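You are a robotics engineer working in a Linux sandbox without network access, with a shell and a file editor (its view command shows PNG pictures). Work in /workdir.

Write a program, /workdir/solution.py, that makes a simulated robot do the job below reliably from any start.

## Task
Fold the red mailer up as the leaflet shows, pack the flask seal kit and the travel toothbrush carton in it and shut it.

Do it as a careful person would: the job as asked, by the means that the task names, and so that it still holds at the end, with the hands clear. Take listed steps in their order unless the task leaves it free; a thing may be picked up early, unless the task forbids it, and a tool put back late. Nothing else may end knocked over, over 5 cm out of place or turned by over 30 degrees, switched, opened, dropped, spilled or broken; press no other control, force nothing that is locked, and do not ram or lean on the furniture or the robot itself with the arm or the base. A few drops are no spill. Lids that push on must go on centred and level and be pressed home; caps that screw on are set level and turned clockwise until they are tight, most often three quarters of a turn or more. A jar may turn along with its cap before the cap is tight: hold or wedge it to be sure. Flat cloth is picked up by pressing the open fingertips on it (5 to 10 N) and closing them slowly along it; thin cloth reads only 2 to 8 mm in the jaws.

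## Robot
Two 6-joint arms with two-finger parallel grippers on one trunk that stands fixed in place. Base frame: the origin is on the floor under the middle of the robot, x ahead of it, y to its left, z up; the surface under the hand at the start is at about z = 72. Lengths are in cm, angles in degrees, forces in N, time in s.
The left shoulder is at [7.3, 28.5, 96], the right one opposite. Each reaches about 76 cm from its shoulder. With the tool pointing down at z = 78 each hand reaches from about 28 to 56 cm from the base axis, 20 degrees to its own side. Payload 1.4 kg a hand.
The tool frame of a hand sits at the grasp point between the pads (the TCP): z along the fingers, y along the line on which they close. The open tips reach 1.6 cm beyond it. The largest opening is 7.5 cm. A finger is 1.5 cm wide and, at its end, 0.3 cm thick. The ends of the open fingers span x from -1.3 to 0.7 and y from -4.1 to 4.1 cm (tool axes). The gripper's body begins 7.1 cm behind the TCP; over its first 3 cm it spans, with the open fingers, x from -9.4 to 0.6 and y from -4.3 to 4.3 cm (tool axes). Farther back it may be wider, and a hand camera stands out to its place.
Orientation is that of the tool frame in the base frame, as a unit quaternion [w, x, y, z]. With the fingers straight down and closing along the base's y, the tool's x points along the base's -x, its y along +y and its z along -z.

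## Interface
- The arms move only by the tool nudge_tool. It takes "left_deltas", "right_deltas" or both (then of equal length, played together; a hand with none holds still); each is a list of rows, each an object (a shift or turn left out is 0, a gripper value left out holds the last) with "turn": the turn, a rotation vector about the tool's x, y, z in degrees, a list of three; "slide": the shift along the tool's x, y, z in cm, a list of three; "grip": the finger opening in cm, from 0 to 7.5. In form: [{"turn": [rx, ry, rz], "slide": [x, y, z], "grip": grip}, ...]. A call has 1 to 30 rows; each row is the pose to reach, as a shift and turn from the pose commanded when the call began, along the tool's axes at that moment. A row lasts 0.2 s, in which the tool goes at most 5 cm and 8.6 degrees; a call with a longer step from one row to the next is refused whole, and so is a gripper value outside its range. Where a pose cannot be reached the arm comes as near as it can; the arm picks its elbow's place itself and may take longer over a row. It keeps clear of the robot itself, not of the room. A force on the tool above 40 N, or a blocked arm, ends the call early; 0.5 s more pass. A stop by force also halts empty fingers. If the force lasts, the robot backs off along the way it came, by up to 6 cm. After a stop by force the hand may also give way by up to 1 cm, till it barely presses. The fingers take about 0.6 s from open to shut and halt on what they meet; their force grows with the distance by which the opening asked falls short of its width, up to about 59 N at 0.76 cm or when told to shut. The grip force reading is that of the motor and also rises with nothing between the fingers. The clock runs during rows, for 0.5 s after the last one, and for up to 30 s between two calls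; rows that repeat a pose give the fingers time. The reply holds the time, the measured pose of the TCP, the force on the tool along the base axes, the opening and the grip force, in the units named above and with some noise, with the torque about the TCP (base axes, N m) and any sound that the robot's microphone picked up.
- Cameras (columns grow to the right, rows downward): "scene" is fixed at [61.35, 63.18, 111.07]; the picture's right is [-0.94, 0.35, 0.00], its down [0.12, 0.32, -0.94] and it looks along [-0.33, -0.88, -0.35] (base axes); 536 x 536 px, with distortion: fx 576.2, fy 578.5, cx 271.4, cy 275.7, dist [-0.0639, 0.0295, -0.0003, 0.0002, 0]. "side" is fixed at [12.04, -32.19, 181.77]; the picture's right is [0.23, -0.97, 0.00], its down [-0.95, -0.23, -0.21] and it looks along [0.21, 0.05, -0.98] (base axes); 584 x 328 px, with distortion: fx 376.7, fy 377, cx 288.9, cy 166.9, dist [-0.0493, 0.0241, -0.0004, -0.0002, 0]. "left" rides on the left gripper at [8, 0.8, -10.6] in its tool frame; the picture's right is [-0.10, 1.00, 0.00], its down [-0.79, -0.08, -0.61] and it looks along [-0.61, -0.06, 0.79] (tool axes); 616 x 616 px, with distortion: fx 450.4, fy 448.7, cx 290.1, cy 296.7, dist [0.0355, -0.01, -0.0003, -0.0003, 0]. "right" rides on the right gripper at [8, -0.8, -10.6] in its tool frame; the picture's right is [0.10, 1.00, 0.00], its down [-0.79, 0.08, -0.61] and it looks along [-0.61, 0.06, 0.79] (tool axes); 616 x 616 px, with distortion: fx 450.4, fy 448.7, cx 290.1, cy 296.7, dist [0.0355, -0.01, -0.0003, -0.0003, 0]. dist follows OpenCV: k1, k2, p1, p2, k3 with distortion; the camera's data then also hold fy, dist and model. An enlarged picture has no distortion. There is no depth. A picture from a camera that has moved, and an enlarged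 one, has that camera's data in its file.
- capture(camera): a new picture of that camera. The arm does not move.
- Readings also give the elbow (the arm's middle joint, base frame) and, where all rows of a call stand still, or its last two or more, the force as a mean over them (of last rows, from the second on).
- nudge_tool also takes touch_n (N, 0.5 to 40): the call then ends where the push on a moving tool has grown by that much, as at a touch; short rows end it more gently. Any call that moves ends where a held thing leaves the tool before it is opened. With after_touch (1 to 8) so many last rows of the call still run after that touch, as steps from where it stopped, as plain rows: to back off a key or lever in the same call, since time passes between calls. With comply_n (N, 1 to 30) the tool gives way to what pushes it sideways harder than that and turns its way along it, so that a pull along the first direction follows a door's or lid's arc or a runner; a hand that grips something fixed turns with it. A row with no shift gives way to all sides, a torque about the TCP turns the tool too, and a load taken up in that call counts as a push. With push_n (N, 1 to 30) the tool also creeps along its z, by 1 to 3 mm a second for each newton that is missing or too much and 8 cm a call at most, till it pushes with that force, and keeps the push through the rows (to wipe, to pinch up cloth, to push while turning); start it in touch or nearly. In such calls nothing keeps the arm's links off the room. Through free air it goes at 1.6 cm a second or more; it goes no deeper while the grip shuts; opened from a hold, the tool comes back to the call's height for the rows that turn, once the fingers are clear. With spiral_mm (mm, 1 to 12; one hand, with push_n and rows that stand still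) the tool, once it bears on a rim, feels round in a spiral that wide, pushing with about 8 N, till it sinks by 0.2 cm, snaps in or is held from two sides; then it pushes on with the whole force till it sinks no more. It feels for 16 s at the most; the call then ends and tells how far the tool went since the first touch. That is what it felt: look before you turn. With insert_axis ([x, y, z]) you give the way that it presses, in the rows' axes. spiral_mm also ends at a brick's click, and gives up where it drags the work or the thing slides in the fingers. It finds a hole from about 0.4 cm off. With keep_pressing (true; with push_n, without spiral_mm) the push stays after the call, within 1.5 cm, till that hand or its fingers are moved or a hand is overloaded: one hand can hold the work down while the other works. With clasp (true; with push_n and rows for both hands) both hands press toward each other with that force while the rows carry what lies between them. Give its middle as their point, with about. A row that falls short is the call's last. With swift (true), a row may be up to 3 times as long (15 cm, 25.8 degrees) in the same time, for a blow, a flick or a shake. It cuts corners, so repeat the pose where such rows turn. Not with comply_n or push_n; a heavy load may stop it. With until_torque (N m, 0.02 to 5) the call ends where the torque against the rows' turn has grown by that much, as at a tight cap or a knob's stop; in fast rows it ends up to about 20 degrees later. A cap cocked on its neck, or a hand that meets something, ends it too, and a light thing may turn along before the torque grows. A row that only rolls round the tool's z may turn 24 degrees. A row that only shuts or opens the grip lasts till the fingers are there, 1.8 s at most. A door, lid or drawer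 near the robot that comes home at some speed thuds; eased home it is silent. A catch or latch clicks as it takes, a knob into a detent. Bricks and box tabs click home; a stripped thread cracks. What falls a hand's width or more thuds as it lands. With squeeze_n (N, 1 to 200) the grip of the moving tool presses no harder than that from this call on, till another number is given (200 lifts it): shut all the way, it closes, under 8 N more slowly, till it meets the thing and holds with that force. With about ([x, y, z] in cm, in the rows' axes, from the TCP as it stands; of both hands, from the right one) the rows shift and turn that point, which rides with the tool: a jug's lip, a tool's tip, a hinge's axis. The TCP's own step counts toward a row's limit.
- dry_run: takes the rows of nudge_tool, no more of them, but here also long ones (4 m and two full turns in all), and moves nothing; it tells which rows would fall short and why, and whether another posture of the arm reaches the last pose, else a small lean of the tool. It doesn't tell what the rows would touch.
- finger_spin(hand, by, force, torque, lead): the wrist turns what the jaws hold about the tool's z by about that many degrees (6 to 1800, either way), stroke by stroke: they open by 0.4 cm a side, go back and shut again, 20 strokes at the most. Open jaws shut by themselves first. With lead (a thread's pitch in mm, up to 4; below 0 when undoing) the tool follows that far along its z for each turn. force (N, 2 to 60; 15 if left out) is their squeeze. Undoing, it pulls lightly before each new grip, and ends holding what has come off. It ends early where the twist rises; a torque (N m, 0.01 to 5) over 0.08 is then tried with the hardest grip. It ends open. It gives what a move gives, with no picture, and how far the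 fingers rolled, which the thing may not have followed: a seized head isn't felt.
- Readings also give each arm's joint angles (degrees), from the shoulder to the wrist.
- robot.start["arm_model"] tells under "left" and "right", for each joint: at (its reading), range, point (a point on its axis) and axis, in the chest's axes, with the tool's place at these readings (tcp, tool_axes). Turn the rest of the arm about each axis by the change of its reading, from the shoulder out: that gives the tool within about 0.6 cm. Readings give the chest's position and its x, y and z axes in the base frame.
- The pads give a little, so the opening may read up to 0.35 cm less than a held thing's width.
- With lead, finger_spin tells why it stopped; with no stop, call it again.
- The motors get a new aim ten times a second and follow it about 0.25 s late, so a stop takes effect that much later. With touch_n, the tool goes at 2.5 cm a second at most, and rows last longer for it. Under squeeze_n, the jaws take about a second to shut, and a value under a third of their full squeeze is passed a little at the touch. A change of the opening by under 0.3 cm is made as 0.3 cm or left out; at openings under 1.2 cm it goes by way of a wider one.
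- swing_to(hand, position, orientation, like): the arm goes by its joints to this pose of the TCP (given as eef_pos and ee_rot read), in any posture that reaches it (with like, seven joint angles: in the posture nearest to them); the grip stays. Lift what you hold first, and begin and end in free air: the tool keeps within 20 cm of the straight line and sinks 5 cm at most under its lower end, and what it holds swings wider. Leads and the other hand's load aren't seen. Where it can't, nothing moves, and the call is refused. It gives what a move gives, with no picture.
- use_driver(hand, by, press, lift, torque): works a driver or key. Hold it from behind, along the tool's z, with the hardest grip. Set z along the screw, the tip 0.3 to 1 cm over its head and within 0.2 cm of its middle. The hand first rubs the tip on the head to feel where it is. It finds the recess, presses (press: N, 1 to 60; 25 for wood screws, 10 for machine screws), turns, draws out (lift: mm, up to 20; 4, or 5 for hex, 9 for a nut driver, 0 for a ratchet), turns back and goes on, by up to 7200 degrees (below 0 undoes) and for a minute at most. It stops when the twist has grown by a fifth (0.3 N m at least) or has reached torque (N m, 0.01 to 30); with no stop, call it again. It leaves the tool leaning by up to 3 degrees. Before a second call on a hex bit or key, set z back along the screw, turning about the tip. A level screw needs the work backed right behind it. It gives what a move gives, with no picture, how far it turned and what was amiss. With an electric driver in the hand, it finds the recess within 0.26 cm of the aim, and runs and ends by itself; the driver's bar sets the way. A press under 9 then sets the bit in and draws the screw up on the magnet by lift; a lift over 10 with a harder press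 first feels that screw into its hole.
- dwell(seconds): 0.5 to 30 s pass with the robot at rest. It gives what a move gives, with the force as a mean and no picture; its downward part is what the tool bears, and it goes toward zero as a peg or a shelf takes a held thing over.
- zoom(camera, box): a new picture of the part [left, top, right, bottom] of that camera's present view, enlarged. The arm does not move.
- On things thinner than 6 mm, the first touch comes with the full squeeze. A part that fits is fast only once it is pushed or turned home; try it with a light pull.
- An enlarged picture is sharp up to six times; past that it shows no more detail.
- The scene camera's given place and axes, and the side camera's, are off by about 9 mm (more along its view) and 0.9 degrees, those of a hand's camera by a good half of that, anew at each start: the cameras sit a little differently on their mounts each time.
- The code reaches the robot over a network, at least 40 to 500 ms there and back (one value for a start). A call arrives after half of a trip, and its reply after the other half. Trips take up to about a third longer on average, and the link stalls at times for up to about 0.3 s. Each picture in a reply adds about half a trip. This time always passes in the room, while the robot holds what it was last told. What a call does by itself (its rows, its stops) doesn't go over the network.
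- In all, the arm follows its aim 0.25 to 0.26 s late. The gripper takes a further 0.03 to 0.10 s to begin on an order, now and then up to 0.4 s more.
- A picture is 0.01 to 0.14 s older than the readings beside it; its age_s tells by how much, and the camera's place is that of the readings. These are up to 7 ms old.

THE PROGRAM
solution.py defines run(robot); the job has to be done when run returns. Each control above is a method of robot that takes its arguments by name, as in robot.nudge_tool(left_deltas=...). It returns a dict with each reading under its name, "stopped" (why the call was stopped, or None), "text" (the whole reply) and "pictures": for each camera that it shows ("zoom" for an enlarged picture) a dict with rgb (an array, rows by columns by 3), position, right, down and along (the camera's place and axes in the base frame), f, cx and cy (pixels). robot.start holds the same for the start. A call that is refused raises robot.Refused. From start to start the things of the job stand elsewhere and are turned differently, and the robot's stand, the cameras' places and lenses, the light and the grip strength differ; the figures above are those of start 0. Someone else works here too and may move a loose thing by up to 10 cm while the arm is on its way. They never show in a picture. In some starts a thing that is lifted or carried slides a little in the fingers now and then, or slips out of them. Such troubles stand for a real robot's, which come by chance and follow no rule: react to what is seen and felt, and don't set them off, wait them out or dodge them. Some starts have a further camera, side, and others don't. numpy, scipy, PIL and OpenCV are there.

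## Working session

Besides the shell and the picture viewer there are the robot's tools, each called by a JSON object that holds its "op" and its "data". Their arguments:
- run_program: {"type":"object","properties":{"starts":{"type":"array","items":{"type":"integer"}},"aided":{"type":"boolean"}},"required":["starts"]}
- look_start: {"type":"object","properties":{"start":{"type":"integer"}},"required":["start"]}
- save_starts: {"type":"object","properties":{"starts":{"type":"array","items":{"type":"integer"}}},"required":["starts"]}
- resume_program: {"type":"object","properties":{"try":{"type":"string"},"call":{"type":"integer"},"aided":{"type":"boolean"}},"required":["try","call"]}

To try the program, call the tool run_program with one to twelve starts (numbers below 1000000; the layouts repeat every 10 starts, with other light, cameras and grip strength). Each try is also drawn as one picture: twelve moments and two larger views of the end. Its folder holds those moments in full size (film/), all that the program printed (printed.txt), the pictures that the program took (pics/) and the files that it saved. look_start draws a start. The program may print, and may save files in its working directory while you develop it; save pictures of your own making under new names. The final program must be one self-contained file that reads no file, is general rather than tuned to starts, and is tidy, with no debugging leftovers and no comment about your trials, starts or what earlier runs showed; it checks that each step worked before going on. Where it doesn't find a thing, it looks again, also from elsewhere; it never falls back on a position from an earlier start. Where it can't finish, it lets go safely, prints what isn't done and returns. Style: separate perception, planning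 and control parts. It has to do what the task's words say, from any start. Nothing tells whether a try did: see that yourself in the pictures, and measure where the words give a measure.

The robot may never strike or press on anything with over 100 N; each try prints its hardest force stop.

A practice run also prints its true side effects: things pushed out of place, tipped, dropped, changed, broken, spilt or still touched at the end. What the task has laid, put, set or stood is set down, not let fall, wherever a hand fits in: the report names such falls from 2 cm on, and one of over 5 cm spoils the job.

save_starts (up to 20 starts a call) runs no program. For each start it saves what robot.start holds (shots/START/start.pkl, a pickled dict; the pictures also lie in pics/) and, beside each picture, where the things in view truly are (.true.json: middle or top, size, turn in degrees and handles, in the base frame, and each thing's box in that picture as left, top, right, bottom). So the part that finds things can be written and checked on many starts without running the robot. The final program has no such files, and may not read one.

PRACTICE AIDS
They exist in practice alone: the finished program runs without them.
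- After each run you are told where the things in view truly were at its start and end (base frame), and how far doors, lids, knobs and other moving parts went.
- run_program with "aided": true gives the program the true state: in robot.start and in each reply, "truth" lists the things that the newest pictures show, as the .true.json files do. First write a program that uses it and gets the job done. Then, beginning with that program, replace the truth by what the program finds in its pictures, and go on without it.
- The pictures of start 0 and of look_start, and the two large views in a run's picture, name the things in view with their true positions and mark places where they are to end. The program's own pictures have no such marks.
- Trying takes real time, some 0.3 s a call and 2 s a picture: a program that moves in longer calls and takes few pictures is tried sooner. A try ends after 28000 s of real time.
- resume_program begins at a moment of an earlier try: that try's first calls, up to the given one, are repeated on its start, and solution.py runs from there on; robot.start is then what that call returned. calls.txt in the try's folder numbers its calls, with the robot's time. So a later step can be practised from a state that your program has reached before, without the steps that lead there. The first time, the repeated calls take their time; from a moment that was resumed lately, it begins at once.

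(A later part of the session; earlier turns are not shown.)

{"op": "resume_program", "data": {"try": "069_start4", "call": 284, "aided": true}}

```text
start 4: the program ran to its end; ended at 1596 s after 563 calls; force stops 0; side effects: none; picture: runs/073_start4/film.png
truly, at the start (base frame, cm): red mailer middle [45.6, 6.1, 72.1], turned -102.0 degrees; flask seal kit middle [56.2, 40.2, 72.9], turned -168.0 degrees; red mailer inside top [46.0, 6.0, 72.3], turned -102.0 degrees; travel toothbrush carton middle [52.6, -21.5, 72.9], turned -156.0 degrees; red mailer right inner wall middle [41.3, -13.3, 72.1], turned to -0.0 degrees (shut 90.0, open 0.0); red mailer right wall top middle [42.0, -10.0, 72.1], turned to -0.0 degrees (shut 90.0, open 0.0); red mailer left inner wall middle [49.9, 25.5, 72.1], turned to -0.0 degrees (shut 90.0, open 0.0)
truly, at the end (base frame, cm): red mailer middle [43.1, 1.3, 72.1], turned -92.0 degrees; flask seal kit middle [43.7, 1.3, 73.2], turned 177.0 degrees; travel toothbrush carton middle [43.1, 1.4, 75.0], turned -92.0 degrees; red mailer tuck flap middle [36.7, 1.5, 83.3], turned to 33.3 degrees (shut 90.0, open 0.0); red mailer right lid wing middle [42.3, -7.5, 79.0], turned to 88.4 degrees (shut 90.0, open 0.0); red mailer right wall top middle [42.7, -8.2, 78.5], turned to 85.1 degrees (shut 90.0, open 0.0); red mailer left lid wing middle [43.0, 10.1, 79.0], turned to 88.4 degrees (shut 90.0, open 0.0); red mailer left wall top middle [43.4, 10.8, 78.5], turned to 85.4 degrees (shut 90.0, open 0.0); red mailer lid middle [43.8, 1.2, 81.0], turned to 58.8 degrees (shut 90.0, open 0.0); red mailer right outer wall middle [42.7, -8.6, 75.3], turned to 89.6 degrees (shut 90.0, open 0.0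); red mailer right inner wall middle [42.7, -7.9, 75.4], turned to 94.3 degrees (shut 90.0, open 0.0); red mailer right front ear middle [39.8, -8.1, 75.1], turned to 89.5 degrees (shut 90.0, open 0.0); red mailer left front ear middle [40.6, 10.9, 75.1], turned to 89.5 degrees (shut 90.0, open 0.0); red mailer left inner wall middle [43.4, 10.4, 75.4], turned to 93.9 degrees (shut 90.0, open 0.0); red mailer left outer wall middle [43.4, 11.1, 75.3], turned to 89.6 degrees (shut 90.0, open 0.0); red mailer front wall middle [38.0, 1.5, 75.3], turned to 90.8 degrees (shut 90.0, open 0.0)
truly, parts that move: red mailer right inner wall turns from 90 (shut) to 0 (open) degrees: -0 at the start, -0 to 109.4 on the way, 94.3 at the end; red mailer right wall top turns from 90 (shut) to 0 (open) degrees: -0 at the start, -0 to 98.2 on the way, 85.1 at the end; red mailer left inner wall turns from 90 (shut) to 0 (open) degrees: -0 at the start, -0 to 110.3 on the way, 93.9 at the end; red mailer left lid wing turns from 90 (shut) to 0 (open) degrees: 0 at the start, 0 to 147.1 on the way, 88.4 at the end; red mailer left back ear turns from 90 (shut) to 0 (open) degrees: 82.9 at the start, 82.9 to 90.1 on the way, 89.5 at the end; red mailer left front ear turns from 90 (shut) to 0 (open) degrees: 88.7 at the start, 88.7 to 90.1 on the way, 89.5 at the end; red mailer left wall top turns from 90 (shut) to 0 (open) degrees: -0 at the start, -0 to 96.2 on the way, 85.4 at the end; red mailer left outer wall turns from 90 (shut) to 0 (open) degrees: 0.1 at the start, 0.1 to 90.4 on the way, 89.6 at the end
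```

```bash
cd /workdir; dev/lv 73 | grep -v 'true (.*) *$' | awk 'length>0' | cut -c1-170 | tail -120
```

```text
388 r at [20.7, -2.1, 0.4] F [0, 0, 3] o 0.0   true (-0.9 -0.3 1)  iR=1 oR=21 tR=1
#393 _roll_side box 40.7 0.6 -89 err(0.1 0.1 0)  tL=92/86 iL=87/94
396 r at [8.3, -2.2, 7.4] F [3, -3, 1] o 7.18   true (-0.1 0.0 -0)  beR=89 feR=89 iR=12 oR=88 tR=74
398 r at [9.0, -2.2, 5.1] F [-1, 1, 4] o 7.18   true (-0.1 0.0 -0)  iR=33 oR=84 tR=84
401 r at [9.1, -2.5, 1.8] F [-1, 0, 3] o 3.6   true (0.0 -0.0 -0)  iR=60 oR=89 tR=98
403 r at [9.4, -2.5, 2.4] F [0, 1, -6] o 1.55   true (0.1 -0.0 -1) tilt1 iR=99 tR=74
405 r at [9.6, -2.6, 2.6] F [0, 1, -6] o 0.88   true (0.2 -0.0 -1) tilt1 iR=109 tR=71
>> 408 _roll_over heard: click
408 r at [9.9, -3.3, 1.2] F [-1, 1, 22] o 0.92   true (0.2 -0.0 -1)  iR=99 tR=81
410 r at [9.7, -2.6, 1.7] F [1, -1, -2] o 0.9   true (0.2 -0.0 -1)  back=89
#419 _roll_side box 40.7 0.2 -89 err(0.1 -0.0 1)  iR=103/98 tL=92/86 iL=87/94
421 r at [9.5, -0.7, 7.1] F [0, 0, 1] o 0.0
422 r at [9.1, -0.3, 7.6] F [0, -2, 1] o 0.0
423 r at [9.4, -0.6, 7.2] F [-1, 1, -1] o 0.0
424 r at [9.4, -1.2, 6.3] F [0, 0, 15] o 0.0   true (-0.1 0.0 -1)  iR=94 tR=85
#437  box 40.7 0.2 -89 err(-0.1 0.0 0)  front=88/89 back=90/89 oR=90/90 tR=92/85 iR=87/94 tL=92/86 iL=87/94
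== _put_in ['green', (90, -90)] 0 call 437 t 1065.0
#439 green [42.17, 42.01] err [-0.29, 0.38] -0 [7.5, 5.2, 1.8]
442 l at [-41.7, 1.7, 2.8] F [1, 0, 1] o 7.5
443 l at [-41.9, 2.1, 3.0] F [1, 0, 0] o 7.5
454 l at [-0.4, -0.1, 7.6] F [-1, 0, 0] o 5.08
455 l at [0.1, 0.3, 7.9] F [-1, -2, 0] o 5.08
456 l at [-0.0, 0.1, 7.8] F [-1, 0, -1] o 5.08
#468  box 40.7 0.2 -89 err(-0.1 0.0 1)  tR=92/85 iR=87/94 tL=92/86 iL=87/94
== _put_in ['purple', (0, 180)] 0 call 468 t 1119.4
#470 purple [42.08, -42.34] err [0.24, -0.48] -1 [12.5, 3.2, 1.8]
473 r at [42.6, 0.4, 2.8] F [0, 0, 0] o 6.25
474 r at [42.5, 0.8, 2.9] F [0, -2, 0] o 6.25
485 r at [0.0, -0.8, 7.5] F [0, 1, 0] o 3.19
486 r at [0.0, -0.5, 7.7] F [2, -1, 0] o 3.19
#499  box 40.9 -0.1 -89 err(0.2 0.2 1)  tR=92/85 iR=87/94 tL=92/86 iL=87/94
== _fold_wing [1] 0 call 499 t 1170.5
503 l at [-4.7, -5.5, 3.9] F [-1, -1, 1] o 3.77
504 l at [-4.7, -5.1, 3.8] F [0, -2, 1] o 3.77
511 r at [12.3, 7.2, 11.6] F [1, 1, 0] o 0.0
512 r at [12.6, 7.5, 12.1] F [0, -1, 0] o 0.0
513 r at [5.7, 3.7, 12.2] F [2, -1, 2] o 0.0   true (-0.3 0.1 -1)  lid=-4 wR=143
516 r at [11.0, 2.0, 11.8] F [-2, -5, 1] o 0.0   true (-0.3 0.1 -1)  wR=84
#529  box 41.1 0.2 -89 err(-0.1 0.1 1)  lid=-3/-1 tR=93/85 iR=87/94 wR=83/84 tL=92/86 iL=87/94
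== _fold_wing [-1] 0 call 529 t 1225.4
532 r at [4.5, -5.3, 3.8] F [0, -2, 1] o 3.8
533 r at [4.5, -5.2, 3.8] F [0, 0, 0] o 0.26   true (0.1 0.0 -1)  lid=-1
539 l at [-12.5, 7.5, 11.4] F [-1, 2, -2] o 0.0
540 l at [-12.5, 7.6, 11.7] F [0, 0, -1] o 0.0
541 l at [-5.8, 3.8, 11.9] F [-2, -1, 3] o 0.0   true (0.1 0.0 -1)  lid=-4 wL=147
544 l at [-11.0, 2.3, 11.9] F [2, -4, 1] o 0.0   true (0.1 0.0 -1)  wL=87
#557  box 41.2 -0.1 -90 err(0.2 -0.0 0) BAD lid=-3/-1 tR=93/85 iR=87/94 tL=93/86 iL=87/94 wL=87/87
#561  box 41.1 0.0 -90 err(0.0 -0.1 0)  lid=-2/-1 tR=93/85 iR=87/94 tL=93/86 iL=87/94 wL=86/87
== _bend_flap [] 0 call 561 t 1287.8
564 r at [4.6, -5.5, 3.7] F [1, -1, 0] o 3.76
565 r at [4.7, -5.2, 3.8] F [0, -1, 1] o 3.76
566 r at [4.6, -5.1, 3.8] F [0, -1, 1] o 0.26   true (-0.0 0.1 -0) tilt1 lid=-1
572 l at [-3.5, 5.8, 18.5] F [0, 1, 1] o 3.8
576 l at [-3.6, 4.0, 17.1] F [-2, -1, 4] o 0.23   true (-0.0 0.1 -0)  flap=70
579 l at [-3.7, 4.8, 17.9] F [-1, -3, 1] o 0.22   true (-0.0 0.1 -0)  flap=41
583 l at [-3.7, 4.8, 17.9] F [-1, -1, 0] o 3.52   true (-0.0 0.1 -0)  flap=39
#596  box 41.2 -0.0 -90 err(-0.0 0.0 0)  lid=-3/-1 flap=41/39 tR=93/85 iR=87/94 tL=93/86 iL=87/94
== _close [] 0 call 596 t 1347.3
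599 r at [9.6, 0.4, 7.2] F [1, 1, 2] o 0.0
600 r at [9.5, 0.6, 7.4] F [0, -1, 0] o 0.0
604 l at [-2.3, 6.6, 19.6] F [-2, -3, -4] o 5.01
605 l at [-1.7, 7.5, 21.9] F [-1, -2, 0] o 5.01
606 l at [-1.9, 5.1, 16.8] F [-2, -5, 7] o 4.99   true (0.0 -0.1 -0)  back=91 lid=13
608 l at [-1.7, 3.2, 16.3] F [0, 1, 11] o 3.81   true (-0.0 -0.6 -0)  lid=18
610 l at [-2.0, 1.6, 12.8] F [2, 0, 3] o 3.8   true (-0.1 -2.6 4)  lid=25
612 l at [-2.7, 2.6, 12.2] F [-1, -2, 0] o 3.8   true (-0.2 -2.9 5)  lid=16
618 l at [-2.1, 1.0, 13.7] F [1, 3, 1] o 3.8   true (-0.2 -3.5 6)  lid=20
622 l at [-2.0, 0.2, 13.4] F [1, 2, 2] o 3.78   true (-0.2 -3.7 7)  lid=28
624 l at [-1.9, -0.1, 12.9] F [1, 3, 2] o 3.78   true (-0.2 -3.7 7)  lid=31 wR=87
628 l at [-1.8, -0.9, 12.3] F [1, 1, 1] o 3.78   true (-0.2 -3.7 7)  lid=42
630 l at [-1.8, -1.0, 12.0] F [1, 1, 5] o 3.78   true (-0.2 -3.8 7)  lid=43
634 l at [-1.9, -1.6, 11.0] F [0, 0, 6] o 3.78   true (-0.2 -3.8 7)  lid=56 wR=88
638 l at [-1.8, -2.2, 10.4] F [0, 0, 4] o 3.78   true (-0.2 -3.8 7)  lid=66
642 l at [-1.9, -2.2, 10.0] F [-1, 0, 5] o 3.77   true (-0.2 -3.8 7)  lid=70
644 l at [-1.8, -2.8, 9.0] F [0, 1, 5] o 3.76   true (-0.2 -3.8 7)  lid=86 wL=89
646 l at [-1.9, -2.6, 8.9] F [-1, -1, 6] o 3.76   true (-0.1 -3.7 7)  flap=38
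672 l at [-1.8, -3.9, 7.7] F [-5, -3, 16] o 3.78   true (-0.3 -5.5 10)  front=90
677 l at [-2.2, -4.1, 12.5] F [0, 0, -1] o 3.8   true (-0.3 -5.9 12)  flap=32 lid=54
#684  box 35.5 0.2 -78 err(0.0 0.2 0)  lid=55/54 flap=31/32 tR=93/85 iR=87/94 tL=93/86 iL=87/94
== _close [] 1 call 684 t 1427.5
687 r at [9.5, 0.3, 7.1] F [0, 0, 0] o 0.0
688 r at [9.7, 0.6, 7.3] F [0, -2, 0] o 0.0
689 r at [9.5, 0.5, 7.3] F [0, 1, -1] o 0.0
694 l at [-2.1, -6.1, 15.9] F [0, 1, 1] o 5.01
695 l at [-2.6, -2.0, 10.4] F [-1, -1, -1] o 4.99   true (0.6 3.3 -8)  flap=39 lid=75
697 l at [-2.6, -2.1, 8.5] F [0, -1, 2] o 3.8   true (0.7 3.5 -9)  lid=82
717 l at [-1.7, -4.4, 7.5] F [1, 0, 0] o 3.8   true (0.7 3.6 -9)  lid=79
719 l at [-1.9, -4.0, 8.0] F [2, -1, -1] o 3.8   true (0.8 3.9 -10)  lid=77
723 l at [-2.2, -3.7, 8.5] F [-1, 0, -1] o 3.8   true (0.9 4.3 -11)  lid=68
727 l at [-2.1, -4.3, 7.8] F [-2, 0, 1] o 3.8   true (0.9 4.4 -11)  lid=74
729 l at [-2.1, -4.5, 7.4] F [-2, -1, 0] o 3.8   true (0.9 4.4 -11)  lid=77
731 l at [-2.0, -4.6, 6.5] F [1, -1, 1] o 3.8   true (0.9 4.4 -11)  lid=82
733 l at [-5.8, -6.6, 3.2] F [1, 0, 1] o 3.8   true (0.8 4.6 -12)  flap=43 lid=77
736 l at [-2.0, -4.9, 12.3] F [0, 0, -2] o 3.8   true (1.9 6.3 -10)  flap=40 lid=55
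#743  box 42.7 0.8 -87 err(-0.1 0.1 0)  lid=54/54 flap=38/39 tR=92/85 iR=87/94 tL=93/86 iL=87/94
== _close [] 2 call 743 t 1497.0
746 r at [9.6, 0.2, 7.1] F [1, 0, 1] o 0.0
747 r at [9.7, 0.6, 7.4] F [-1, 4, 1] o 0.0
748 r at [9.5, 0.5, 7.2] F [-1, 7, -1] o 0.0
753 l at [-2.2, -6.1, 15.6] F [0, 1, 1] o 4.99
754 l at [-1.9, -6.0, 15.8] F [0, 0, -1] o 4.99
755 l at [-2.7, -2.4, 10.2] F [-2, -6, 1] o 5.01   true (0.2 0.7 -5)  lid=84
757 l at [-2.6, -2.4, 9.0] F [-1, -4, 6] o 3.8   true (0.2 0.9 -6)  flap=32 lid=88
759 l at [-2.6, -2.4, 9.0] F [-4, -6, 9] o 3.78   true (0.2 1.0 -6)  flap=30
765 l at [-2.4, -2.6, 8.9] F [-7, -5, 9] o 3.76   true (0.3 0.9 -6)  flap=28
769 l at [-2.4, -2.6, 8.9] F [-4, -5, 9] o 3.76   true (0.3 0.9 -6)  flap=26
805 l at [-2.4, -2.8, 8.7] F [-5, 2, 8] o 3.74   true (0.3 0.9 -7)  flap=28
811 l at [-0.9, -5.4, 6.6] F [0, 0, 1] o 3.8   true (0.3 0.9 -6)  flap=38 lid=86
813 l at [-1.7, -5.3, 6.9] F [1, -1, -1] o 3.8   true (0.3 0.9 -6)  flap=40 lid=84
815 l at [-2.1, -4.5, 7.5] F [1, -1, -1] o 3.8   true (0.3 0.9 -6)  flap=42
817 l at [-2.2, -4.1, 8.3] F [1, -1, 1] o 3.8   true (0.3 0.9 -6)  lid=78
823 l at [-1.9, -4.0, 7.8] F [-1, -3, 2] o 3.8   true (0.3 0.9 -6)  flap=40 lid=82
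825 l at [-1.8, -4.2, 7.5] F [1, 1, 2] o 3.8   true (0.3 0.9 -6)  lid=84
829 l at [-2.0, -4.2, 7.1] F [-5, -8, 4] o 3.8   true (0.3 0.9 -6)  flap=37 lid=86
831 l at [-1.8, -4.3, 7.1] F [0, 1, 7] o 3.8   true (0.3 0.9 -6)  flap=34
833 l at [-1.8, -4.3, 7.0] F [-1, -1, 8] o 3.8   true (0.3 0.9 -6)  flap=32
835 l at [-2.2, -4.2, 6.9] F [-1, -5, 17] o 3.8   true (0.3 0.9 -6)  flap=27
838 l at [-2.1, -4.5, 12.3] F [0, -1, -2] o 3.8   true (0.3 0.9 -6)  flap=33 lid=59
#845  box 43.8 0.9 -93 err(-0.1 0.1 0)  lid=59/59 flap=32/33 tR=92/85 iR=87/94 tL=93/85 iL=87/94
FAILED shutting the lid it would not stay run:2206 shut:2085 until:2185 until:1659
```

View /workdir/runs/073_start4/film.png

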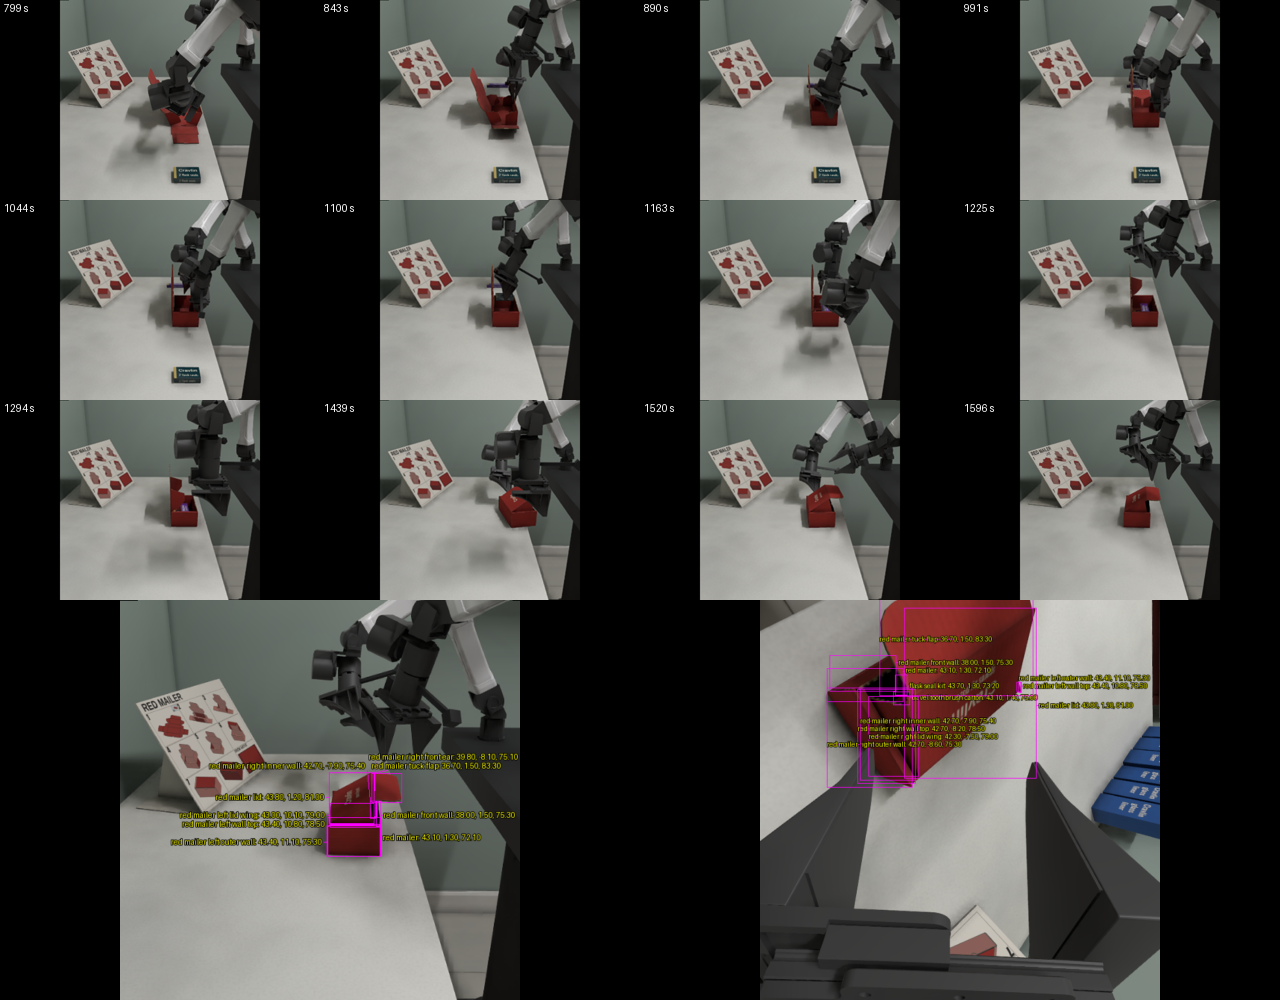

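```bash
cd /workdir; cat dev/y_lid.py; dev/lv 73 | sed -n '/== _close \[\] 0/,/#684/p' | head -24
```

```text
def pack(rig, name, w, yaws, vs):
    item = rig.room.items.pop(name); opening = min(FULL_OPEN, item.size[1] + 2.5); box = rig.room.mailer
    goals = [box.pose @ pose(rot(UP, a), (0, v, w + 0.9)) for v in vs for a in yaws]
    ease, arm, grasp, goal = plan_carry(rig.room, rig.arms, item.pose, item_grasps(item), goals, item.size[1] + 1.2)
    log('carry', name, arm.name, ease, goal[:3, 3], grasp[:3, 2])
    park(rig, rig.other(arm))
    rig.room.items[name] = item; arm.point = TIP
    T = item.pose @ grasp
    rig.go(arm, shifted(T, 4 * UP), opening)
    lead = rig.settle(arm, shifted(T, 2.2 * UP), 0.2, 2)
    rig.move(arm, shifted(T, lead), hold=1, speed=6)
    rig.move(arm, Step(arm.aim, 0.0), hold=5, squeeze_n=12); rig.st(arm)
    del rig.room.items[name]
    held = inv(item.pose) @ arm.pose
    rig.move(arm, shifted(arm.aim, 9 * UP))
    G = goal @ held
    rig.go(arm, shifted(G, (9 - w) * UP), speed=12)
    lead = rig.settle(arm, shifted(G, (7.3 - w) * UP), 0.2, 2); rig.see('over', ('side', arm.name))
    rig.move(arm, shifted(G, lead - 0.1 * UP), hold=1, speed=5); rig.st(arm)
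    rig.move(arm, Step(arm.aim, item.size[1] + 1.0), hold=2, squeeze_n=200)
    rig.move(arm, shifted(arm.aim, (8 - w) * UP)); rig.see('packed'); true_items(rig); rig.room.items.pop(name, None)

def hold_front(rig, holder):
    side = holder.side; box = rig.room.mailer
    grip_front(rig, holder, wall_grasp(box, -4.6 * side, -35 * side, 90 + 90 * side))
    rig.move(holder, Step(holder.aim, None, -12 * UP), hold=1); rig.see('held', ('side',))

WING_POSTURES = {0: (60, 0, -125), 30: (60, 3, -118), 60: (60, -10, -120), 90: (60, -20, -120), 120: (60, -30, -120), 150: (52, -48, -132)}
def wing(rig, side, top=148, wait=8):
    arm = rig.on_side(side); box = rig.room.mailer; f = Flank(box, side); name = 'wing' + f.letter; arm.point = TIP
    def at(a, force=0.0, off=0.0):
        return pushing(box.bent(**{name: a, 'lid': 5 * cosd(a) * (force > 0)}), name, (side * 12.5, 16.8), f.axes(*between(a, WING_POSTURES)), force, off)
    T = at(0, 0, 1.2).pose
    rig.go(arm, shifted(T, f.vector(3.5, 0, 1)), 0.0)
    rig.settle(arm, T, 0.2, 1); rig.st(arm); rig.see('behind', ('side',))
    for b0, b1 in ((0, 45), (45, 95), (95, top)):
        rig.move(arm, *[at(a, 3.4) for a in np.linspace(b0, b1, 5)], speed=6, hold=2); rig.st(arm); rig.see('%d' % b1, ('side',))
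    rig.wait(wait)
    rig.move(arm, *[at(a) for a in np.linspace(top, 65, 6)[1:]], speed=8)
    rig.move(arm, shifted(arm.aim, f.vector(3, 0, 1))); rig.see(name, ('side',))

def bend_flap(rig, arm, top=76):
    box = rig.room.mailer; arm.point = TIP
    T = box.pose @ face_grasp(box, 'flap', (-3.5, 23.6), -45, 180)
    rig.go(arm, shifted(T, -5 * T[:3, 2]), 4.0)
    rig.settle(arm, T, 0.2, 1)
    rig.move(arm, Step(arm.aim, 0.0), hold=4, squeeze_n=40); rig.st(arm, 'gripped'); box = rig.see('gripped', ('side',))
    held = inv(box.frames()['flap']) @ arm.aim
    def at(a): return box.bent(flap=a, lid=-4 * (a > 0)).frames()['flap'] @ held
    rig.move(arm, *map(at, np.linspace(0, top, 7)[1:]), speed=6, hold=3); rig.st(arm); rig.see('bent', ('side',))
    rig.wait(5)
    rig.move(arm, *map(at, np.linspace(top, 45, 4)[1:]), speed=6, hold=1)
    rig.move(arm, Step(arm.aim, 4.0), hold=2, squeeze_n=200)
    rig.move(arm, shifted(arm.aim, -5 * arm.aim[:3, 2])); rig.see('flap bent')

def shut(rig):
    arm, holder = rig.left, rig.right; box = rig.room.mailer; f = Flank(box, -1); arm.point = holder.point = TIP
    T = Flank(box, 1).rest((35, -10, -90), (9.6, 0.5, 6.55))
    rig.go(holder, shifted(T, 2.5 * UP), 0.0)
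    lead = rig.settle(holder, shifted(T, 0.5 * UP), 0.1, 2)
    rig.move(holder, Step(shifted(T, lead), None, -20 * UP), hold=1); rig.st(holder); box = rig.see('held', ('side',)); f = Flank(box, -1)
    def axes(pitch): return rot(f.vector(-1, 0, 0), pitch) @ f.axes(22, 0, 0)
    def fold(a, off=0.0, force=0.0):
        b = box.bent(flap=a, lid=0); R = axes(np.interp(a, (40, 116), (15, 0)))
        return Step(shifted(against(b, 'flap', (-2, 25.3), R, 5.0, pad_point(R, 5.0, f.vector(0, -1, 0))), off * UP), None, force * b.frames()['flap'][:3, 2])
    a0 = box.angles['flap']
    rig.go(arm, fold(a0 - 5, 3).pose, 5.0)
    rig.settle(arm, fold(a0 - 5, 0.8).pose, 0.15, 1)
    for b0, b1 in ((a0, 85), (85, 112)):
        rig.move(arm, *[fold(a, 0, 4) for a in np.linspace(b0, b1, 4)], speed=5, hold=2); rig.st(arm); rig.see('%d' % b1, ('side',))
    def carry(a):
        b = box.bent(flap=116, lid=a); F = b.frames()
        return Step(astride(b, axes(a - 8), 3.8, -2), 3.8, 5.5 * F['flap'][:3, 2] + 2.9 * F['lid'][:3, 2])
    lead = (0, 0, 0)
    for A in ((8,), (16, 25), (35, 44), (52, 58), (63,)):
        lead = rig.track(arm, map(carry, A), lead, speed=5); rig.st(arm, lead); rig.see('lid %d' % A[-1], ('side', 'scene'))
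    def press(a, pitch, force=3.0, off=0.0):
        b = box.bent(lid=a); R = axes(pitch); n = b.frames()['lid'][:3, 2]
        return Step(shifted(against(b, 'lid', (-2, 19.3), R, 3.8, pad_point(R, 3.8, f.vector(0, 1, 0))), -off * n), None, force * n)
    for A in (((64, 47), (66, 38)), ((70, 28), (75, 20)), ((82, 12), (89, 8))):
        lead = rig.track(arm, [press(*p) for p in A], lead * 0.7, speed=4); rig.st(arm, lead); rig.see('lid %d' % A[-1][0], ('side', 'scene'))
    for F in (10, 18, 26):
        rig.move(arm, press(90, 8, F), hold=2); rig.st(arm); rig.see('F%d' % F, ('side',))
    rig.move(arm, press(90, 8, 0), press(90, 8, 0, 6)); rig.see('off')
    let_go(rig, holder, 5); rig.wait(20); rig.see('end'); rig.wait(30); rig.see('later')
== _close [] 0 call 596 t 1347.3
599 r at [9.6, 0.4, 7.2] F [1, 1, 2] o 0.0
600 r at [9.5, 0.6, 7.4] F [0, -1, 0] o 0.0
601 r at [13.9, -5.1, 0.5] F [0, 0, 1] o 0.0   true (0.0 -0.0 -0)  
604 l at [-2.3, 6.6, 19.6] F [-2, -3, -4] o 5.01
605 l at [-1.7, 7.5, 21.9] F [-1, -2, 0] o 5.01
606 l at [-1.9, 5.1, 16.8] F [-2, -5, 7] o 4.99   true (0.0 -0.1 -0)  back=91 lid=13
608 l at [-1.7, 3.2, 16.3] F [0, 1, 11] o 3.81   true (-0.0 -0.6 -0)  lid=18
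610 l at [-2.0, 1.6, 12.8] F [2, 0, 3] o 3.8   true (-0.1 -2.6 4)  lid=25
612 l at [-2.7, 2.6, 12.2] F [-1, -2, 0] o 3.8   true (-0.2 -2.9 5)  lid=16
614 l at [-2.7, 1.8, 13.1] F [1, 2, -1] o 3.8   true (-0.2 -3.3 6)  
616 l at [-2.1, 1.7, 14.0] F [-2, -1, -1] o 3.8   true (-0.2 -3.3 6)  
618 l at [-2.1, 1.0, 13.7] F [1, 3, 1] o 3.8   true (-0.2 -3.5 6)  lid=20
620 l at [-2.1, 0.8, 13.5] F [0, 1, 2] o 3.8   true (-0.2 -3.6 6)  
622 l at [-2.0, 0.2, 13.4] F [1, 2, 2] o 3.78   true (-0.2 -3.7 7)  lid=28
624 l at [-1.9, -0.1, 12.9] F [1, 3, 2] o 3.78   true (-0.2 -3.7 7)  lid=31 wR=87
626 l at [-1.9, -0.2, 12.8] F [1, 2, 2] o 3.78   true (-0.2 -3.7 7)  
628 l at [-1.8, -0.9, 12.3] F [1, 1, 1] o 3.78   true (-0.2 -3.7 7)  lid=42
630 l at [-1.8, -1.0, 12.0] F [1, 1, 5] o 3.78   true (-0.2 -3.8 7)  lid=43
632 l at [-2.0, -1.1, 11.8] F [2, 3, 3] o 3.78   true (-0.2 -3.8 7)  
634 l at [-1.9, -1.6, 11.0] F [0, 0, 6] o 3.78   true (-0.2 -3.8 7)  lid=56 wR=88
636 l at [-1.9, -1.7, 11.0] F [1, 2, 2] o 3.78   true (-0.2 -3.8 7)  
638 l at [-1.8, -2.2, 10.4] F [0, 0, 4] o 3.78   true (-0.2 -3.8 7)  lid=66
640 l at [-1.8, -2.3, 10.2] F [0, 0, 5] o 3.77   true (-0.2 -3.8 7)  
```

```bash
cd /workdir; grep -l "flap" runs/0[45]*/printed.txt runs/0[45]*/log.txt 2>/dev/null | tail -12; dev/lv 73 | sed -n '1,/#393/p' | grep -v 'true (.*) *$' | cut -c1-150 | head -50
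```

```text
runs/057_start4/log.txt
runs/058_start4/log.txt
runs/059_start4/log.txt

--- 073_start4
== _roll_side [-1] 0 call 284 t 0
289 r at [4.6, -6.4, 3.7] F [1, -1, 1] o 3.8
290 r at [4.6, -6.4, 3.6] F [1, -1, 1] o 0.26   true (-0.1 0.0 -0)  back=66 beL=83 beR=82 front=71 feL=89 feR=86
293 r at [4.7, -5.6, 3.6] F [2, -4, 13] o 0.26   true (-0.1 0.0 -0)  front=86
296 l at [-24.6, -2.2, 0.7] F [0, -1, 1] o 0.0
297 r at [5.0, -5.9, 5.1] F [-2, 3, -2] o 0.26   true (0.1 -0.4 -0) tilt6 front=77 oR=2
299 l at [-21.4, -1.7, 0.4] F [-4, 1, 0] o 0.0   true (0.7 -0.2 -1) tilt6 oL=2
301 r at [5.5, -5.8, 3.6] F [3, -3, 15] o 0.26   true (0.9 -0.3 -1)  front=88 iL=3 oL=5 tL=3
303 l at [-16.3, -2.3, 8.2] F [-2, 3, -2] o 0.0   true (0.9 -0.3 -1)  iL=7 oL=42 tL=8
306 l at [-20.6, -2.3, 0.4] F [0, -1, 4] o 0.0   true (0.9 -0.3 -1)  iL=1 oL=21 tL=1
#311 _roll_side box 41.0 -0.9 -90 err(-0.1 0.1 0)  oL=20/21
314 l at [-11.4, 5.9, 11.7] F [-2, 5, -3] o 0.0   true (0.1 -0.1 -0) tilt1 back=91 wL=5
316 l at [-16.5, 9.5, 12.2] F [1, -2, -1] o 0.0   true (0.1 -0.1 -0)  back=87 wL=1
320 l at [-8.3, -2.1, 7.3] F [-2, -2, 2] o 7.18   true (0.1 -0.1 -0)  back=85 beL=89 iL=12 oL=87 tL=78
322 l at [-9.0, -2.1, 5.0] F [1, 0, 3] o 7.18   true (0.1 -0.1 -0)  iL=38 tL=82
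325 l at [-9.0, -2.3, 1.7] F [1, 0, 2] o 3.59   true (0.1 -0.1 -0)  iL=63 oL=89 tL=96
stopped stopped in row 3 (left hand): the held thing left the tool; the commanded pose is now the measured one
328 r at [4.5, -5.5, 3.6] F [2, 1, 16] o 0.26   true (-0.2 -0.2 1)  iL=101 tL=72
330 l at [-9.5, -2.5, 2.7] F [1, 1, -2] o 1.5   true (-0.2 -0.2 -0) tilt1 
331 l at [-9.5, -2.5, 2.7] F [1, 1, -2] o 1.5   true (-0.2 -0.2 -0) tilt1 
333 l at [-9.7, -2.5, 2.8] F [1, 1, 0] o 0.87   true (-0.2 -0.2 -0) tilt1 iL=110 tL=70
>> 336 _roll_over heard: click
336 l at [-10.3, -3.0, 2.1] F [-1, -3, 29] o 0.88   true (-0.2 -0.2 -0)  back=87 iL=98 tL=82
#348 _roll_side box 40.9 -0.6 -90 err(-0.1 0.0 1)  iL=103/97
!! arms gap 1.45 _press_home
350 l at [-9.5, -0.7, 7.3] F [0, 0, 1] o 0.0
!! arms gap 1.34 _press_home
351 l at [-9.1, -0.4, 7.4] F [-1, -1, 1] o 0.0
!! arms gap 1.42 _press_home
352 l at [-9.3, -0.5, 7.3] F [1, 1, -1] o 0.0
!! arms gap 1.34 _press_home
353 l at [-9.5, -0.8, 6.8] F [-1, -2, 16] o 0.0   true (0.1 -0.0 -1)  iL=94 tL=86
357 r at [4.3, -5.3, 3.8] F [1, -1, 1] o 0.26   true (-0.3 -0.0 0) tilt1 
#367  box 40.9 -0.2 -89 err(-0.0 0.0 0)  front=88/88 back=89/88 oL=89/90 tL=92/86 iL=87/94
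== _roll_side [1] 0 call 367 t 940.0
370 l at [-4.5, -5.4, 3.7] F [-1, -1, 1] o 3.8
374 l at [-4.8, -5.3, 3.6] F [1, 0, 11] o 0.25   true (-0.1 0.1 -0) tilt1 
377 r at [24.5, -2.4, 0.7] F [0, 0, 1] o 0.0
378 r at [24.7, -2.0, 0.8] F [-2, -1, 0] o 0.0
379 l at [-5.0, -5.9, 5.1] F [2, 2, -2] o 0.25   true (-0.5 -0.3 -0) tilt6 
381 r at [20.9, -2.0, 0.6] F [3, 2, -1] o 0.0   true (-0.7 -0.2 1) tilt6 
383 l at [-5.5, -5.7, 3.6] F [-3, -4, 16] o 0.25   true (-1.0 -0.3 1)  iR=4 oR=6 tR=4
385 r at [16.2, -2.2, 8.4] F [2, 4, -2] o 0.0   true (-1.0 -0.3 1)  beR=84 iR=8 oR=43 tR=9
388 r at [20.7, -2.1, 0.4] F [0, 0, 3] o 0.0   true (-0.9 -0.3 1)  iR=1 oR=21 tR=1
#393 _roll_side box 40.7 0.6 -89 err(0.1 0.1 0)  tL=92/86 iL=87/94
```

```bash
cd /workdir; cut -c1-200 runs/059_start4/log.txt | tail -42; dev/lg 73 | grep -A12 '== _close \[\] 0' | cut -c1-200
```

```text
   item kit [40.9, 0.1, 73.2] 178.0 0 [7.5, 5.2, 1.8]
   item carton [40.9, 0.0, 75.0] -91.0 0 [12.5, 3.2, 1.8]
    right  at [9.84, 0.13, 6.33] aim [9.58, 0.64, 6.79] F [1.26, 1.24, 20.0] open 0.0 45.1
#7 held box 40.9 0.0 -92 back=89 back_earR=90 flap=41 front=89 front_earR=90 innerR=85 outerR=90 topL=93 topR=94 wingL=87 wingR=90
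    left  at [-2.4, 3.1, 17.19] aim [-2.05, 3.99, 17.34] F [-1.73, -3.46, 4.12] open 5.63 0.2
#13 85 box 40.9 0.0 -92 back=91 back_earR=90 flap=74 front=89 front_earR=90 innerR=85 lid=10 outerR=90 topL=93 topR=94 wingL=87 wingR=90
    left  at [-2.34, 4.18, 15.02] aim [-2.0, 4.3, 14.57] F [-3.21, -7.46, 4.14] open 5.64 0.1
#15 118 box 40.9 0.0 -92 back=91 back_earR=90 flap=117 front=89 front_earR=90 innerR=85 lid=7 outerR=90 topL=93 topR=94 wingL=87 wingR=90
>> 16 stopped in row 4 (left hand): the held thing left the tool; the commanded pose is now the measured one
stopped stopped in row 4 (left hand): the held thing left the tool; the commanded pose is now the measured one
TROUBLE the move ended early: stopped in row 4 (left hand): the held thing left the tool; the commanded pose is now the measured one [('run', 1278), ('shut', 1262), ('track', 598), ('move', 579), ('pl
#18 end box 40.7 0.1 -91 back=91 back_earR=90 flap=124 front=89 front_earR=89 innerL=86 innerR=85 lid=6 outerR=90 topL=93 topR=94 wingL=87 wingR=90
== _close [] 0 call 596 t 1347.3
      599 r at [9.6, 0.4, 7.2] aim [9.6, 0.5, 7.3] F [1, 1, 2] o 0.0
      600 r at [9.5, 0.6, 7.4] aim [9.6, 0.6, 7.5] F [0, -1, 0] o 0.0
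      601 r at [13.9, -5.1, 0.5] aim [9.6, 0.6, 6.9] F [0, 0, 1] o 0.0
          true (0.0 -0.0 -0)  
      604 l at [-2.3, 6.6, 19.6] aim [-2.0, 7.0, 20.8] F [-2, -3, -4] o 5.01
      605 l at [-1.7, 7.5, 21.9] aim [-1.8, 7.3, 21.9] F [-1, -2, 0] o 5.01
      606 l at [-1.9, 5.1, 16.8] aim [-2.0, 4.3, 15.1] F [-2, -5, 7] o 4.99
          true (0.0 -0.1 -0)  back=91 lid=13
      608 l at [-1.7, 3.2, 16.3] aim [-2.0, 2.7, 14.3] F [0, 1, 11] o 3.81
          true (-0.0 -0.6 -0)  lid=18
      610 l at [-2.0, 1.6, 12.8] aim [-2.2, 2.4, 12.9] F [2, 0, 3] o 3.8
          true (-0.1 -2.6 4)  lid=25
```

```bash
cd /workdir; for r in 058 060 061; do echo "--- $r"; cut -c1-175 runs/${r}_start4/log.txt | sed 's/back_earR=90 //; s/front_earR=.. //; s/innerR=.. //; s/outerR=90 //; s/topL=.. topR=.. //; s/innerL=.. //' | tail -26; done
```

```text
--- 058
#7 held box 40.9 0.0 -92 back=89 flap=41 front=89 wingL=87 wingR=90
    left  at [-2.4, 3.21, 17.31] aim [-2.05, 3.99, 17.34] F [0.26, -0.73, 4.99] open 5.63 0.3
#13 85 box 40.9 0.0 -92 back=91 flap=71 front=89 lid=10 wingL=87 wingR=90
    left  at [-2.33, 4.24, 15.06] aim [-2.0, 4.3, 14.57] F [-2.82, -6.9, 4.23] open 5.64 0.8
#15 118 box 40.9 0.0 -92 back=91 flap=117 front=89 lid=8 wingL=87 wingR=90
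    left  at [-2.2, 1.22, 12.69] aim [-2.0, 0.44, 12.24] F [1.29, 4.27, 3.47] open 4.47 1.4
#18 lid 25 box 40.9 0.0 -92 back=91 flap=128 lid=13 wingL=87 wingR=90
    left  at [-1.96, 0.92, 11.18] aim [-2.0, -1.08, 9.86] F [1.12, 4.46, 3.01] open 4.5 2.5
#21 lid 48 box 40.9 0.0 -92 back=91 flap=134 lid=20 wingL=87 wingR=90
    left  at [-1.88, 0.67, 10.24] aim [-2.0, -1.55, 8.35] F [0.8, 3.44, 3.05] open 4.49 1.9
#24 lid 62 box 40.9 0.0 -92 back=91 flap=134 front=89 lid=27 wingL=87 wingR=90
    left  at [-2.13, -2.51, 8.67] aim [-1.73, -3.54, 8.18] F [0.93, 5.65, 1.9] open 7.44 1.8
#27 opened box 39.2 0.2 -83 flap=78 front=90 lid=28 wingL=86 wingR=90
    left  at [-1.93, -0.19, 8.24] aim [-2.1, -2.43, 7.16] F [-3.72, -0.73, 4.8] open 7.44 2.3
#30 lid 78 box 39.2 0.2 -83 back=91 flap=77 front=90 lid=27 wingL=86 wingR=90
    left  at [-1.8, 0.17, 8.15] aim [-2.22, -2.71, 6.34] F [-3.47, -2.26, 8.19] open 7.42 1.0
#33 lid 90 box 39.2 0.2 -83 back=91 flap=81 front=90 lid=23 wingL=86 wingR=90
    left  at [-1.96, 0.19, 8.09] aim [-2.22, -2.71, 6.34] F [-3.21, -2.15, 14.97] open 7.41 1.0
#35 F10 box 39.2 0.2 -83 back=91 flap=81 front=90 lid=22 wingL=86 wingR=90
    left  at [-2.31, 0.16, 7.88] aim [-2.22, -2.71, 6.34] F [-1.4, -2.36, 21.28] open 7.42 1.5
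#37 F18 box 39.2 0.2 -83 back=91 flap=81 front=90 lid=24 wingL=86 wingR=90
    left  at [-2.92, 0.31, 7.08] aim [-2.22, -2.71, 6.34] F [-1.12, -2.04, 26.12] open 7.44 2.6
   tilt 4 [39.2, 0.2, 72.5]
#39 F26 box 39.2 0.2 -83 back=90 flap=81 front=90 lid=29 wingL=86
#42 off box 37.0 0.3 -80 back=91 flap=78 lid=14 wingL=86 wingR=90
#46 end box 37.0 0.3 -80 back=91 flap=78 front=90 lid=14 wingL=86 wingR=90
--- 060
#15 118 box 40.9 0.0 -92 back=91 flap=117 front=89 lid=7 wingL=87 wingR=90
    left [1.7, -0.54, 0.8] at [-2.12, 1.38, 12.82] aim [-1.6, 3.06, 13.62] F [1.16, 1.04, 2.0] open 4.97 0.4
#21 lid 15 box 40.8 0.0 -92 back=91 flap=123 lid=10 wingL=87 wingR=90
    left [-1.87, -0.48, -0.93] at [-2.03, 0.31, 11.29] aim [-1.47, -1.73, 10.23] F [-1.55, 4.35, 4.5] open 5.06 6.3
#29 lid 35 box 40.8 0.0 -92 back=91 flap=122 front=90 lid=21 wingL=87 wingR=90
    left [-1.98, -0.01, -1.53] at [-1.96, -0.37, 9.55] aim [-1.88, -3.04, 7.49] F [-0.63, 0.88, 3.8] open 5.04 5.1
#37 lid 52 box 40.8 0.0 -92 flap=126 front=90 lid=36 wingL=87 wingR=90
    left [-1.81, 0.27, -1.71] at [-1.88, -0.52, 8.64] aim [-2.19, -3.14, 6.16] F [-1.41, 0.35, 7.3] open 5.04 4.8
#45 lid 63 box 40.8 0.0 -92 flap=128 front=90 lid=44 wingL=88 wingR=90
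    left [-2.11, 0.34, -1.29] at [-1.57, -3.74, 8.98] aim [-1.96, -6.21, 7.42] F [1.02, 2.34, 4.1] open 7.24 3.6
#50 opened box 38.7 0.0 -86 flap=73 front=90 front_earL=89 lid=37 wingL=88 wingR=90
    left [-2.07, 0.56, -1.29] at [-1.73, -1.0, 8.25] aim [-2.91, -4.37, 6.1] F [-1.33, 2.5, 6.0] open 7.23 3.6
#58 lid 80 box 38.0 -0.1 -87 back=91 flap=88 front=90 lid=31 wingL=87 wingR=90
    left [-2.09, 0.55, -1.26] at [-1.71, 0.01, 7.84] aim [-2.96, -3.9, 5.45] F [-0.86, -1.06, 8.6] open 7.23 2.6
#63 lid 88 box 38.0 -0.1 -87 back=91 flap=93 front=90 lid=29 wingL=87 wingR=90
    left  at [-2.06, 0.69, 7.96] aim [-2.32, -1.86, 6.54] F [-3.59, -4.09, 13.21] open 7.23 3.1
   tilt 3 [38.0, -0.1, 72.4]
#65 F10 box 38.0 -0.1 -87 back=91 flap=94 front=90 lid=28 outerL=90 wingL=87
    left  at [-2.18, 1.46, 7.63] aim [-2.32, -1.86, 6.54] F [-0.15, -0.41, 17.88] open 7.24 3.7
   tilt 11 [38.1, 0.0, 73.2]
#67 F18 box 38.1 0.0 -88 back=90 flap=94 front=90 lid=39 outerL=90 wingL=88
    left  at [-2.39, 2.02, 6.95] aim [-2.19, -2.01, 6.54] F [-0.44, 0.22, 21.14] open 7.25 4.3
   tilt 17 [38.2, 0.0, 73.7]
#69 F26 box 38.2 0.0 -88 back=87 back_earR=89 flap=94 front=90 lid=51 wingL=88
#72 off box 36.4 0.4 -90 back=90 flap=69 front=90 lid=20 wingL=87 wingR=90
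#76 end box 36.4 0.5 -90 back=90 back_earR=89 flap=68 front=90 lid=19 wingL=87 wingR=90
--- 061
#15 112 box 40.9 0.0 -92 back=91 flap=106 front=89 lid=8 wingL=87 wingR=90
    left [0.73, -0.51, 0.91] at [-2.16, 2.21, 13.81] aim [-1.63, 3.04, 14.85] F [-2.19, -3.08, 2.4] open 3.78 1.8
#20 lid 8 box 40.9 0.0 -92 back=91 flap=123 front=89 lid=8 wingL=87 wingR=90
    left [-0.9, -1.31, 1.13] at [-2.23, 0.57, 13.27] aim [-0.82, -0.36, 14.35] F [-0.83, 3.77, 0.4] open 3.8 3.4
#28 lid 25 box 40.7 0.1 -91 back=91 flap=126 front=90 lid=17 wingL=87 wingR=90
    left [-1.11, -0.94, -0.28] at [-1.61, -1.22, 11.41] aim [-0.74, -2.34, 11.05] F [-0.77, -1.51, 3.9] open 3.78 2.0
#35 lid 44 box 40.6 0.1 -91 flap=126 front=90 front_earL=89 lid=37 wingL=88 wingR=90
    left [-1.05, 0.42, -1.15] at [-1.7, -2.15, 9.55] aim [-2.17, -3.2, 8.34] F [1.11, -0.28, 3.6] open 3.8 3.0
#43 lid 58 box 40.6 0.1 -91 flap=125 front=90 front_earL=89 lid=53 wingL=88 wingR=90
    left [-0.88, 0.74, -1.33] at [-1.72, -2.48, 8.76] aim [-2.52, -3.34, 7.41] F [2.89, 0.45, 3.3] open 3.8 1.8
#47 lid 63 box 40.6 0.1 -91 flap=124 front=90 front_earL=89 lid=59 wingL=88 wingR=90
    left [1.55, -0.73, 1.82] at [-2.14, -1.55, 12.0] aim [-1.34, 0.13, 13.93] F [-1.89, -0.73, 4.2] open 3.77 1.3
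#54 lid 66 box 40.6 0.1 -91 flap=114 front=90 front_earL=89 lid=39 wingL=88 wingR=90
    left [0.03, 0.08, 0.13] at [-1.75, -3.48, 8.25] aim [-1.9, -3.51, 8.35] F [0.37, 1.51, 1.9] open 3.77 0.8
#61 lid 75 box 40.6 0.1 -91 flap=103 front=90 front_earL=89 lid=72 wingL=89 wingR=90
    left [-0.62, 0.39, -0.18] at [-1.92, -3.87, 6.92] aim [-2.32, -4.57, 6.69] F [2.13, 4.14, 3.0] open 3.76 0.5
#67 lid 89 box 40.6 0.1 -91 flap=94 front=89 front_earL=89 lid=86 wingL=89 wingR=90
    left  at [-2.18, -4.09, 6.2] aim [-1.98, -4.11, 6.62] F [-1.36, -3.21, 8.94] open 3.76 0.3
#69 F10 box 40.6 0.1 -91 flap=88 front=89 front_earL=89 lid=92 wingL=89 wingR=90
    left  at [-2.35, -4.08, 6.09] aim [-1.98, -4.11, 6.62] F [0.19, -2.08, 17.32] open 3.76 0.5
#71 F18 box 40.6 0.1 -91 flap=88 front=89 front_earL=89 lid=92 wingL=89 wingR=90
    left  at [-2.75, -4.38, 5.66] aim [-1.98, -4.11, 6.62] F [-0.44, -3.6, 23.72] open 3.76 0.3
#73 F26 box 40.6 0.1 -91 flap=88 front=89 front_earL=89 lid=92 wingL=89 wingR=90
#76 off box 40.6 0.1 -91 back=91 flap=88 front=89 front_earL=89 lid=92 wingL=89 wingR=90
#80 end box 40.7 0.3 -91 flap=88 front=89 front_earL=89 lid=91 wingL=89 wingR=90
#83 later box 40.7 0.3 -91 flap=88 front=89 front_earL=89 lid=91 wingL=89 wingR=90
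```

```bash
cd /workdir; sed -n '1,3p' runs/073_start4/calls.txt; grep -nE '^ *(59[3-9]|43[5-8]) ' runs/073_start4/calls.txt; dev/lg 73 | grep -E '^ +(69[0-1]|749|75[0-1]) ' | cut -c1-120
```

```text
1 4.4 s nudge_tool
2 5.1 s swing_to
3 10.0 s nudge_tool
435:435 1058.8 s capture
436:436 1065.0 s nudge_tool
437:437 1065.0 s capture
438:438 1071.5 s nudge_tool
593:593 1342.5 s nudge_tool
594:594 1342.5 s capture
595:595 1347.3 s nudge_tool
596:596 1347.4 s capture
597:597 1352.3 s nudge_tool
598:598 1356.7 s nudge_tool
599:599 1357.6 s nudge_tool
      690 r at [12.9, -4.3, 1.2] aim [9.6, 0.6, 7.0] F [0, 0, 0] o 0.0
      749 r at [9.8, -0.2, 6.1] aim [9.5, 0.6, 6.9] F [0, 2, 22] o 0.0
```

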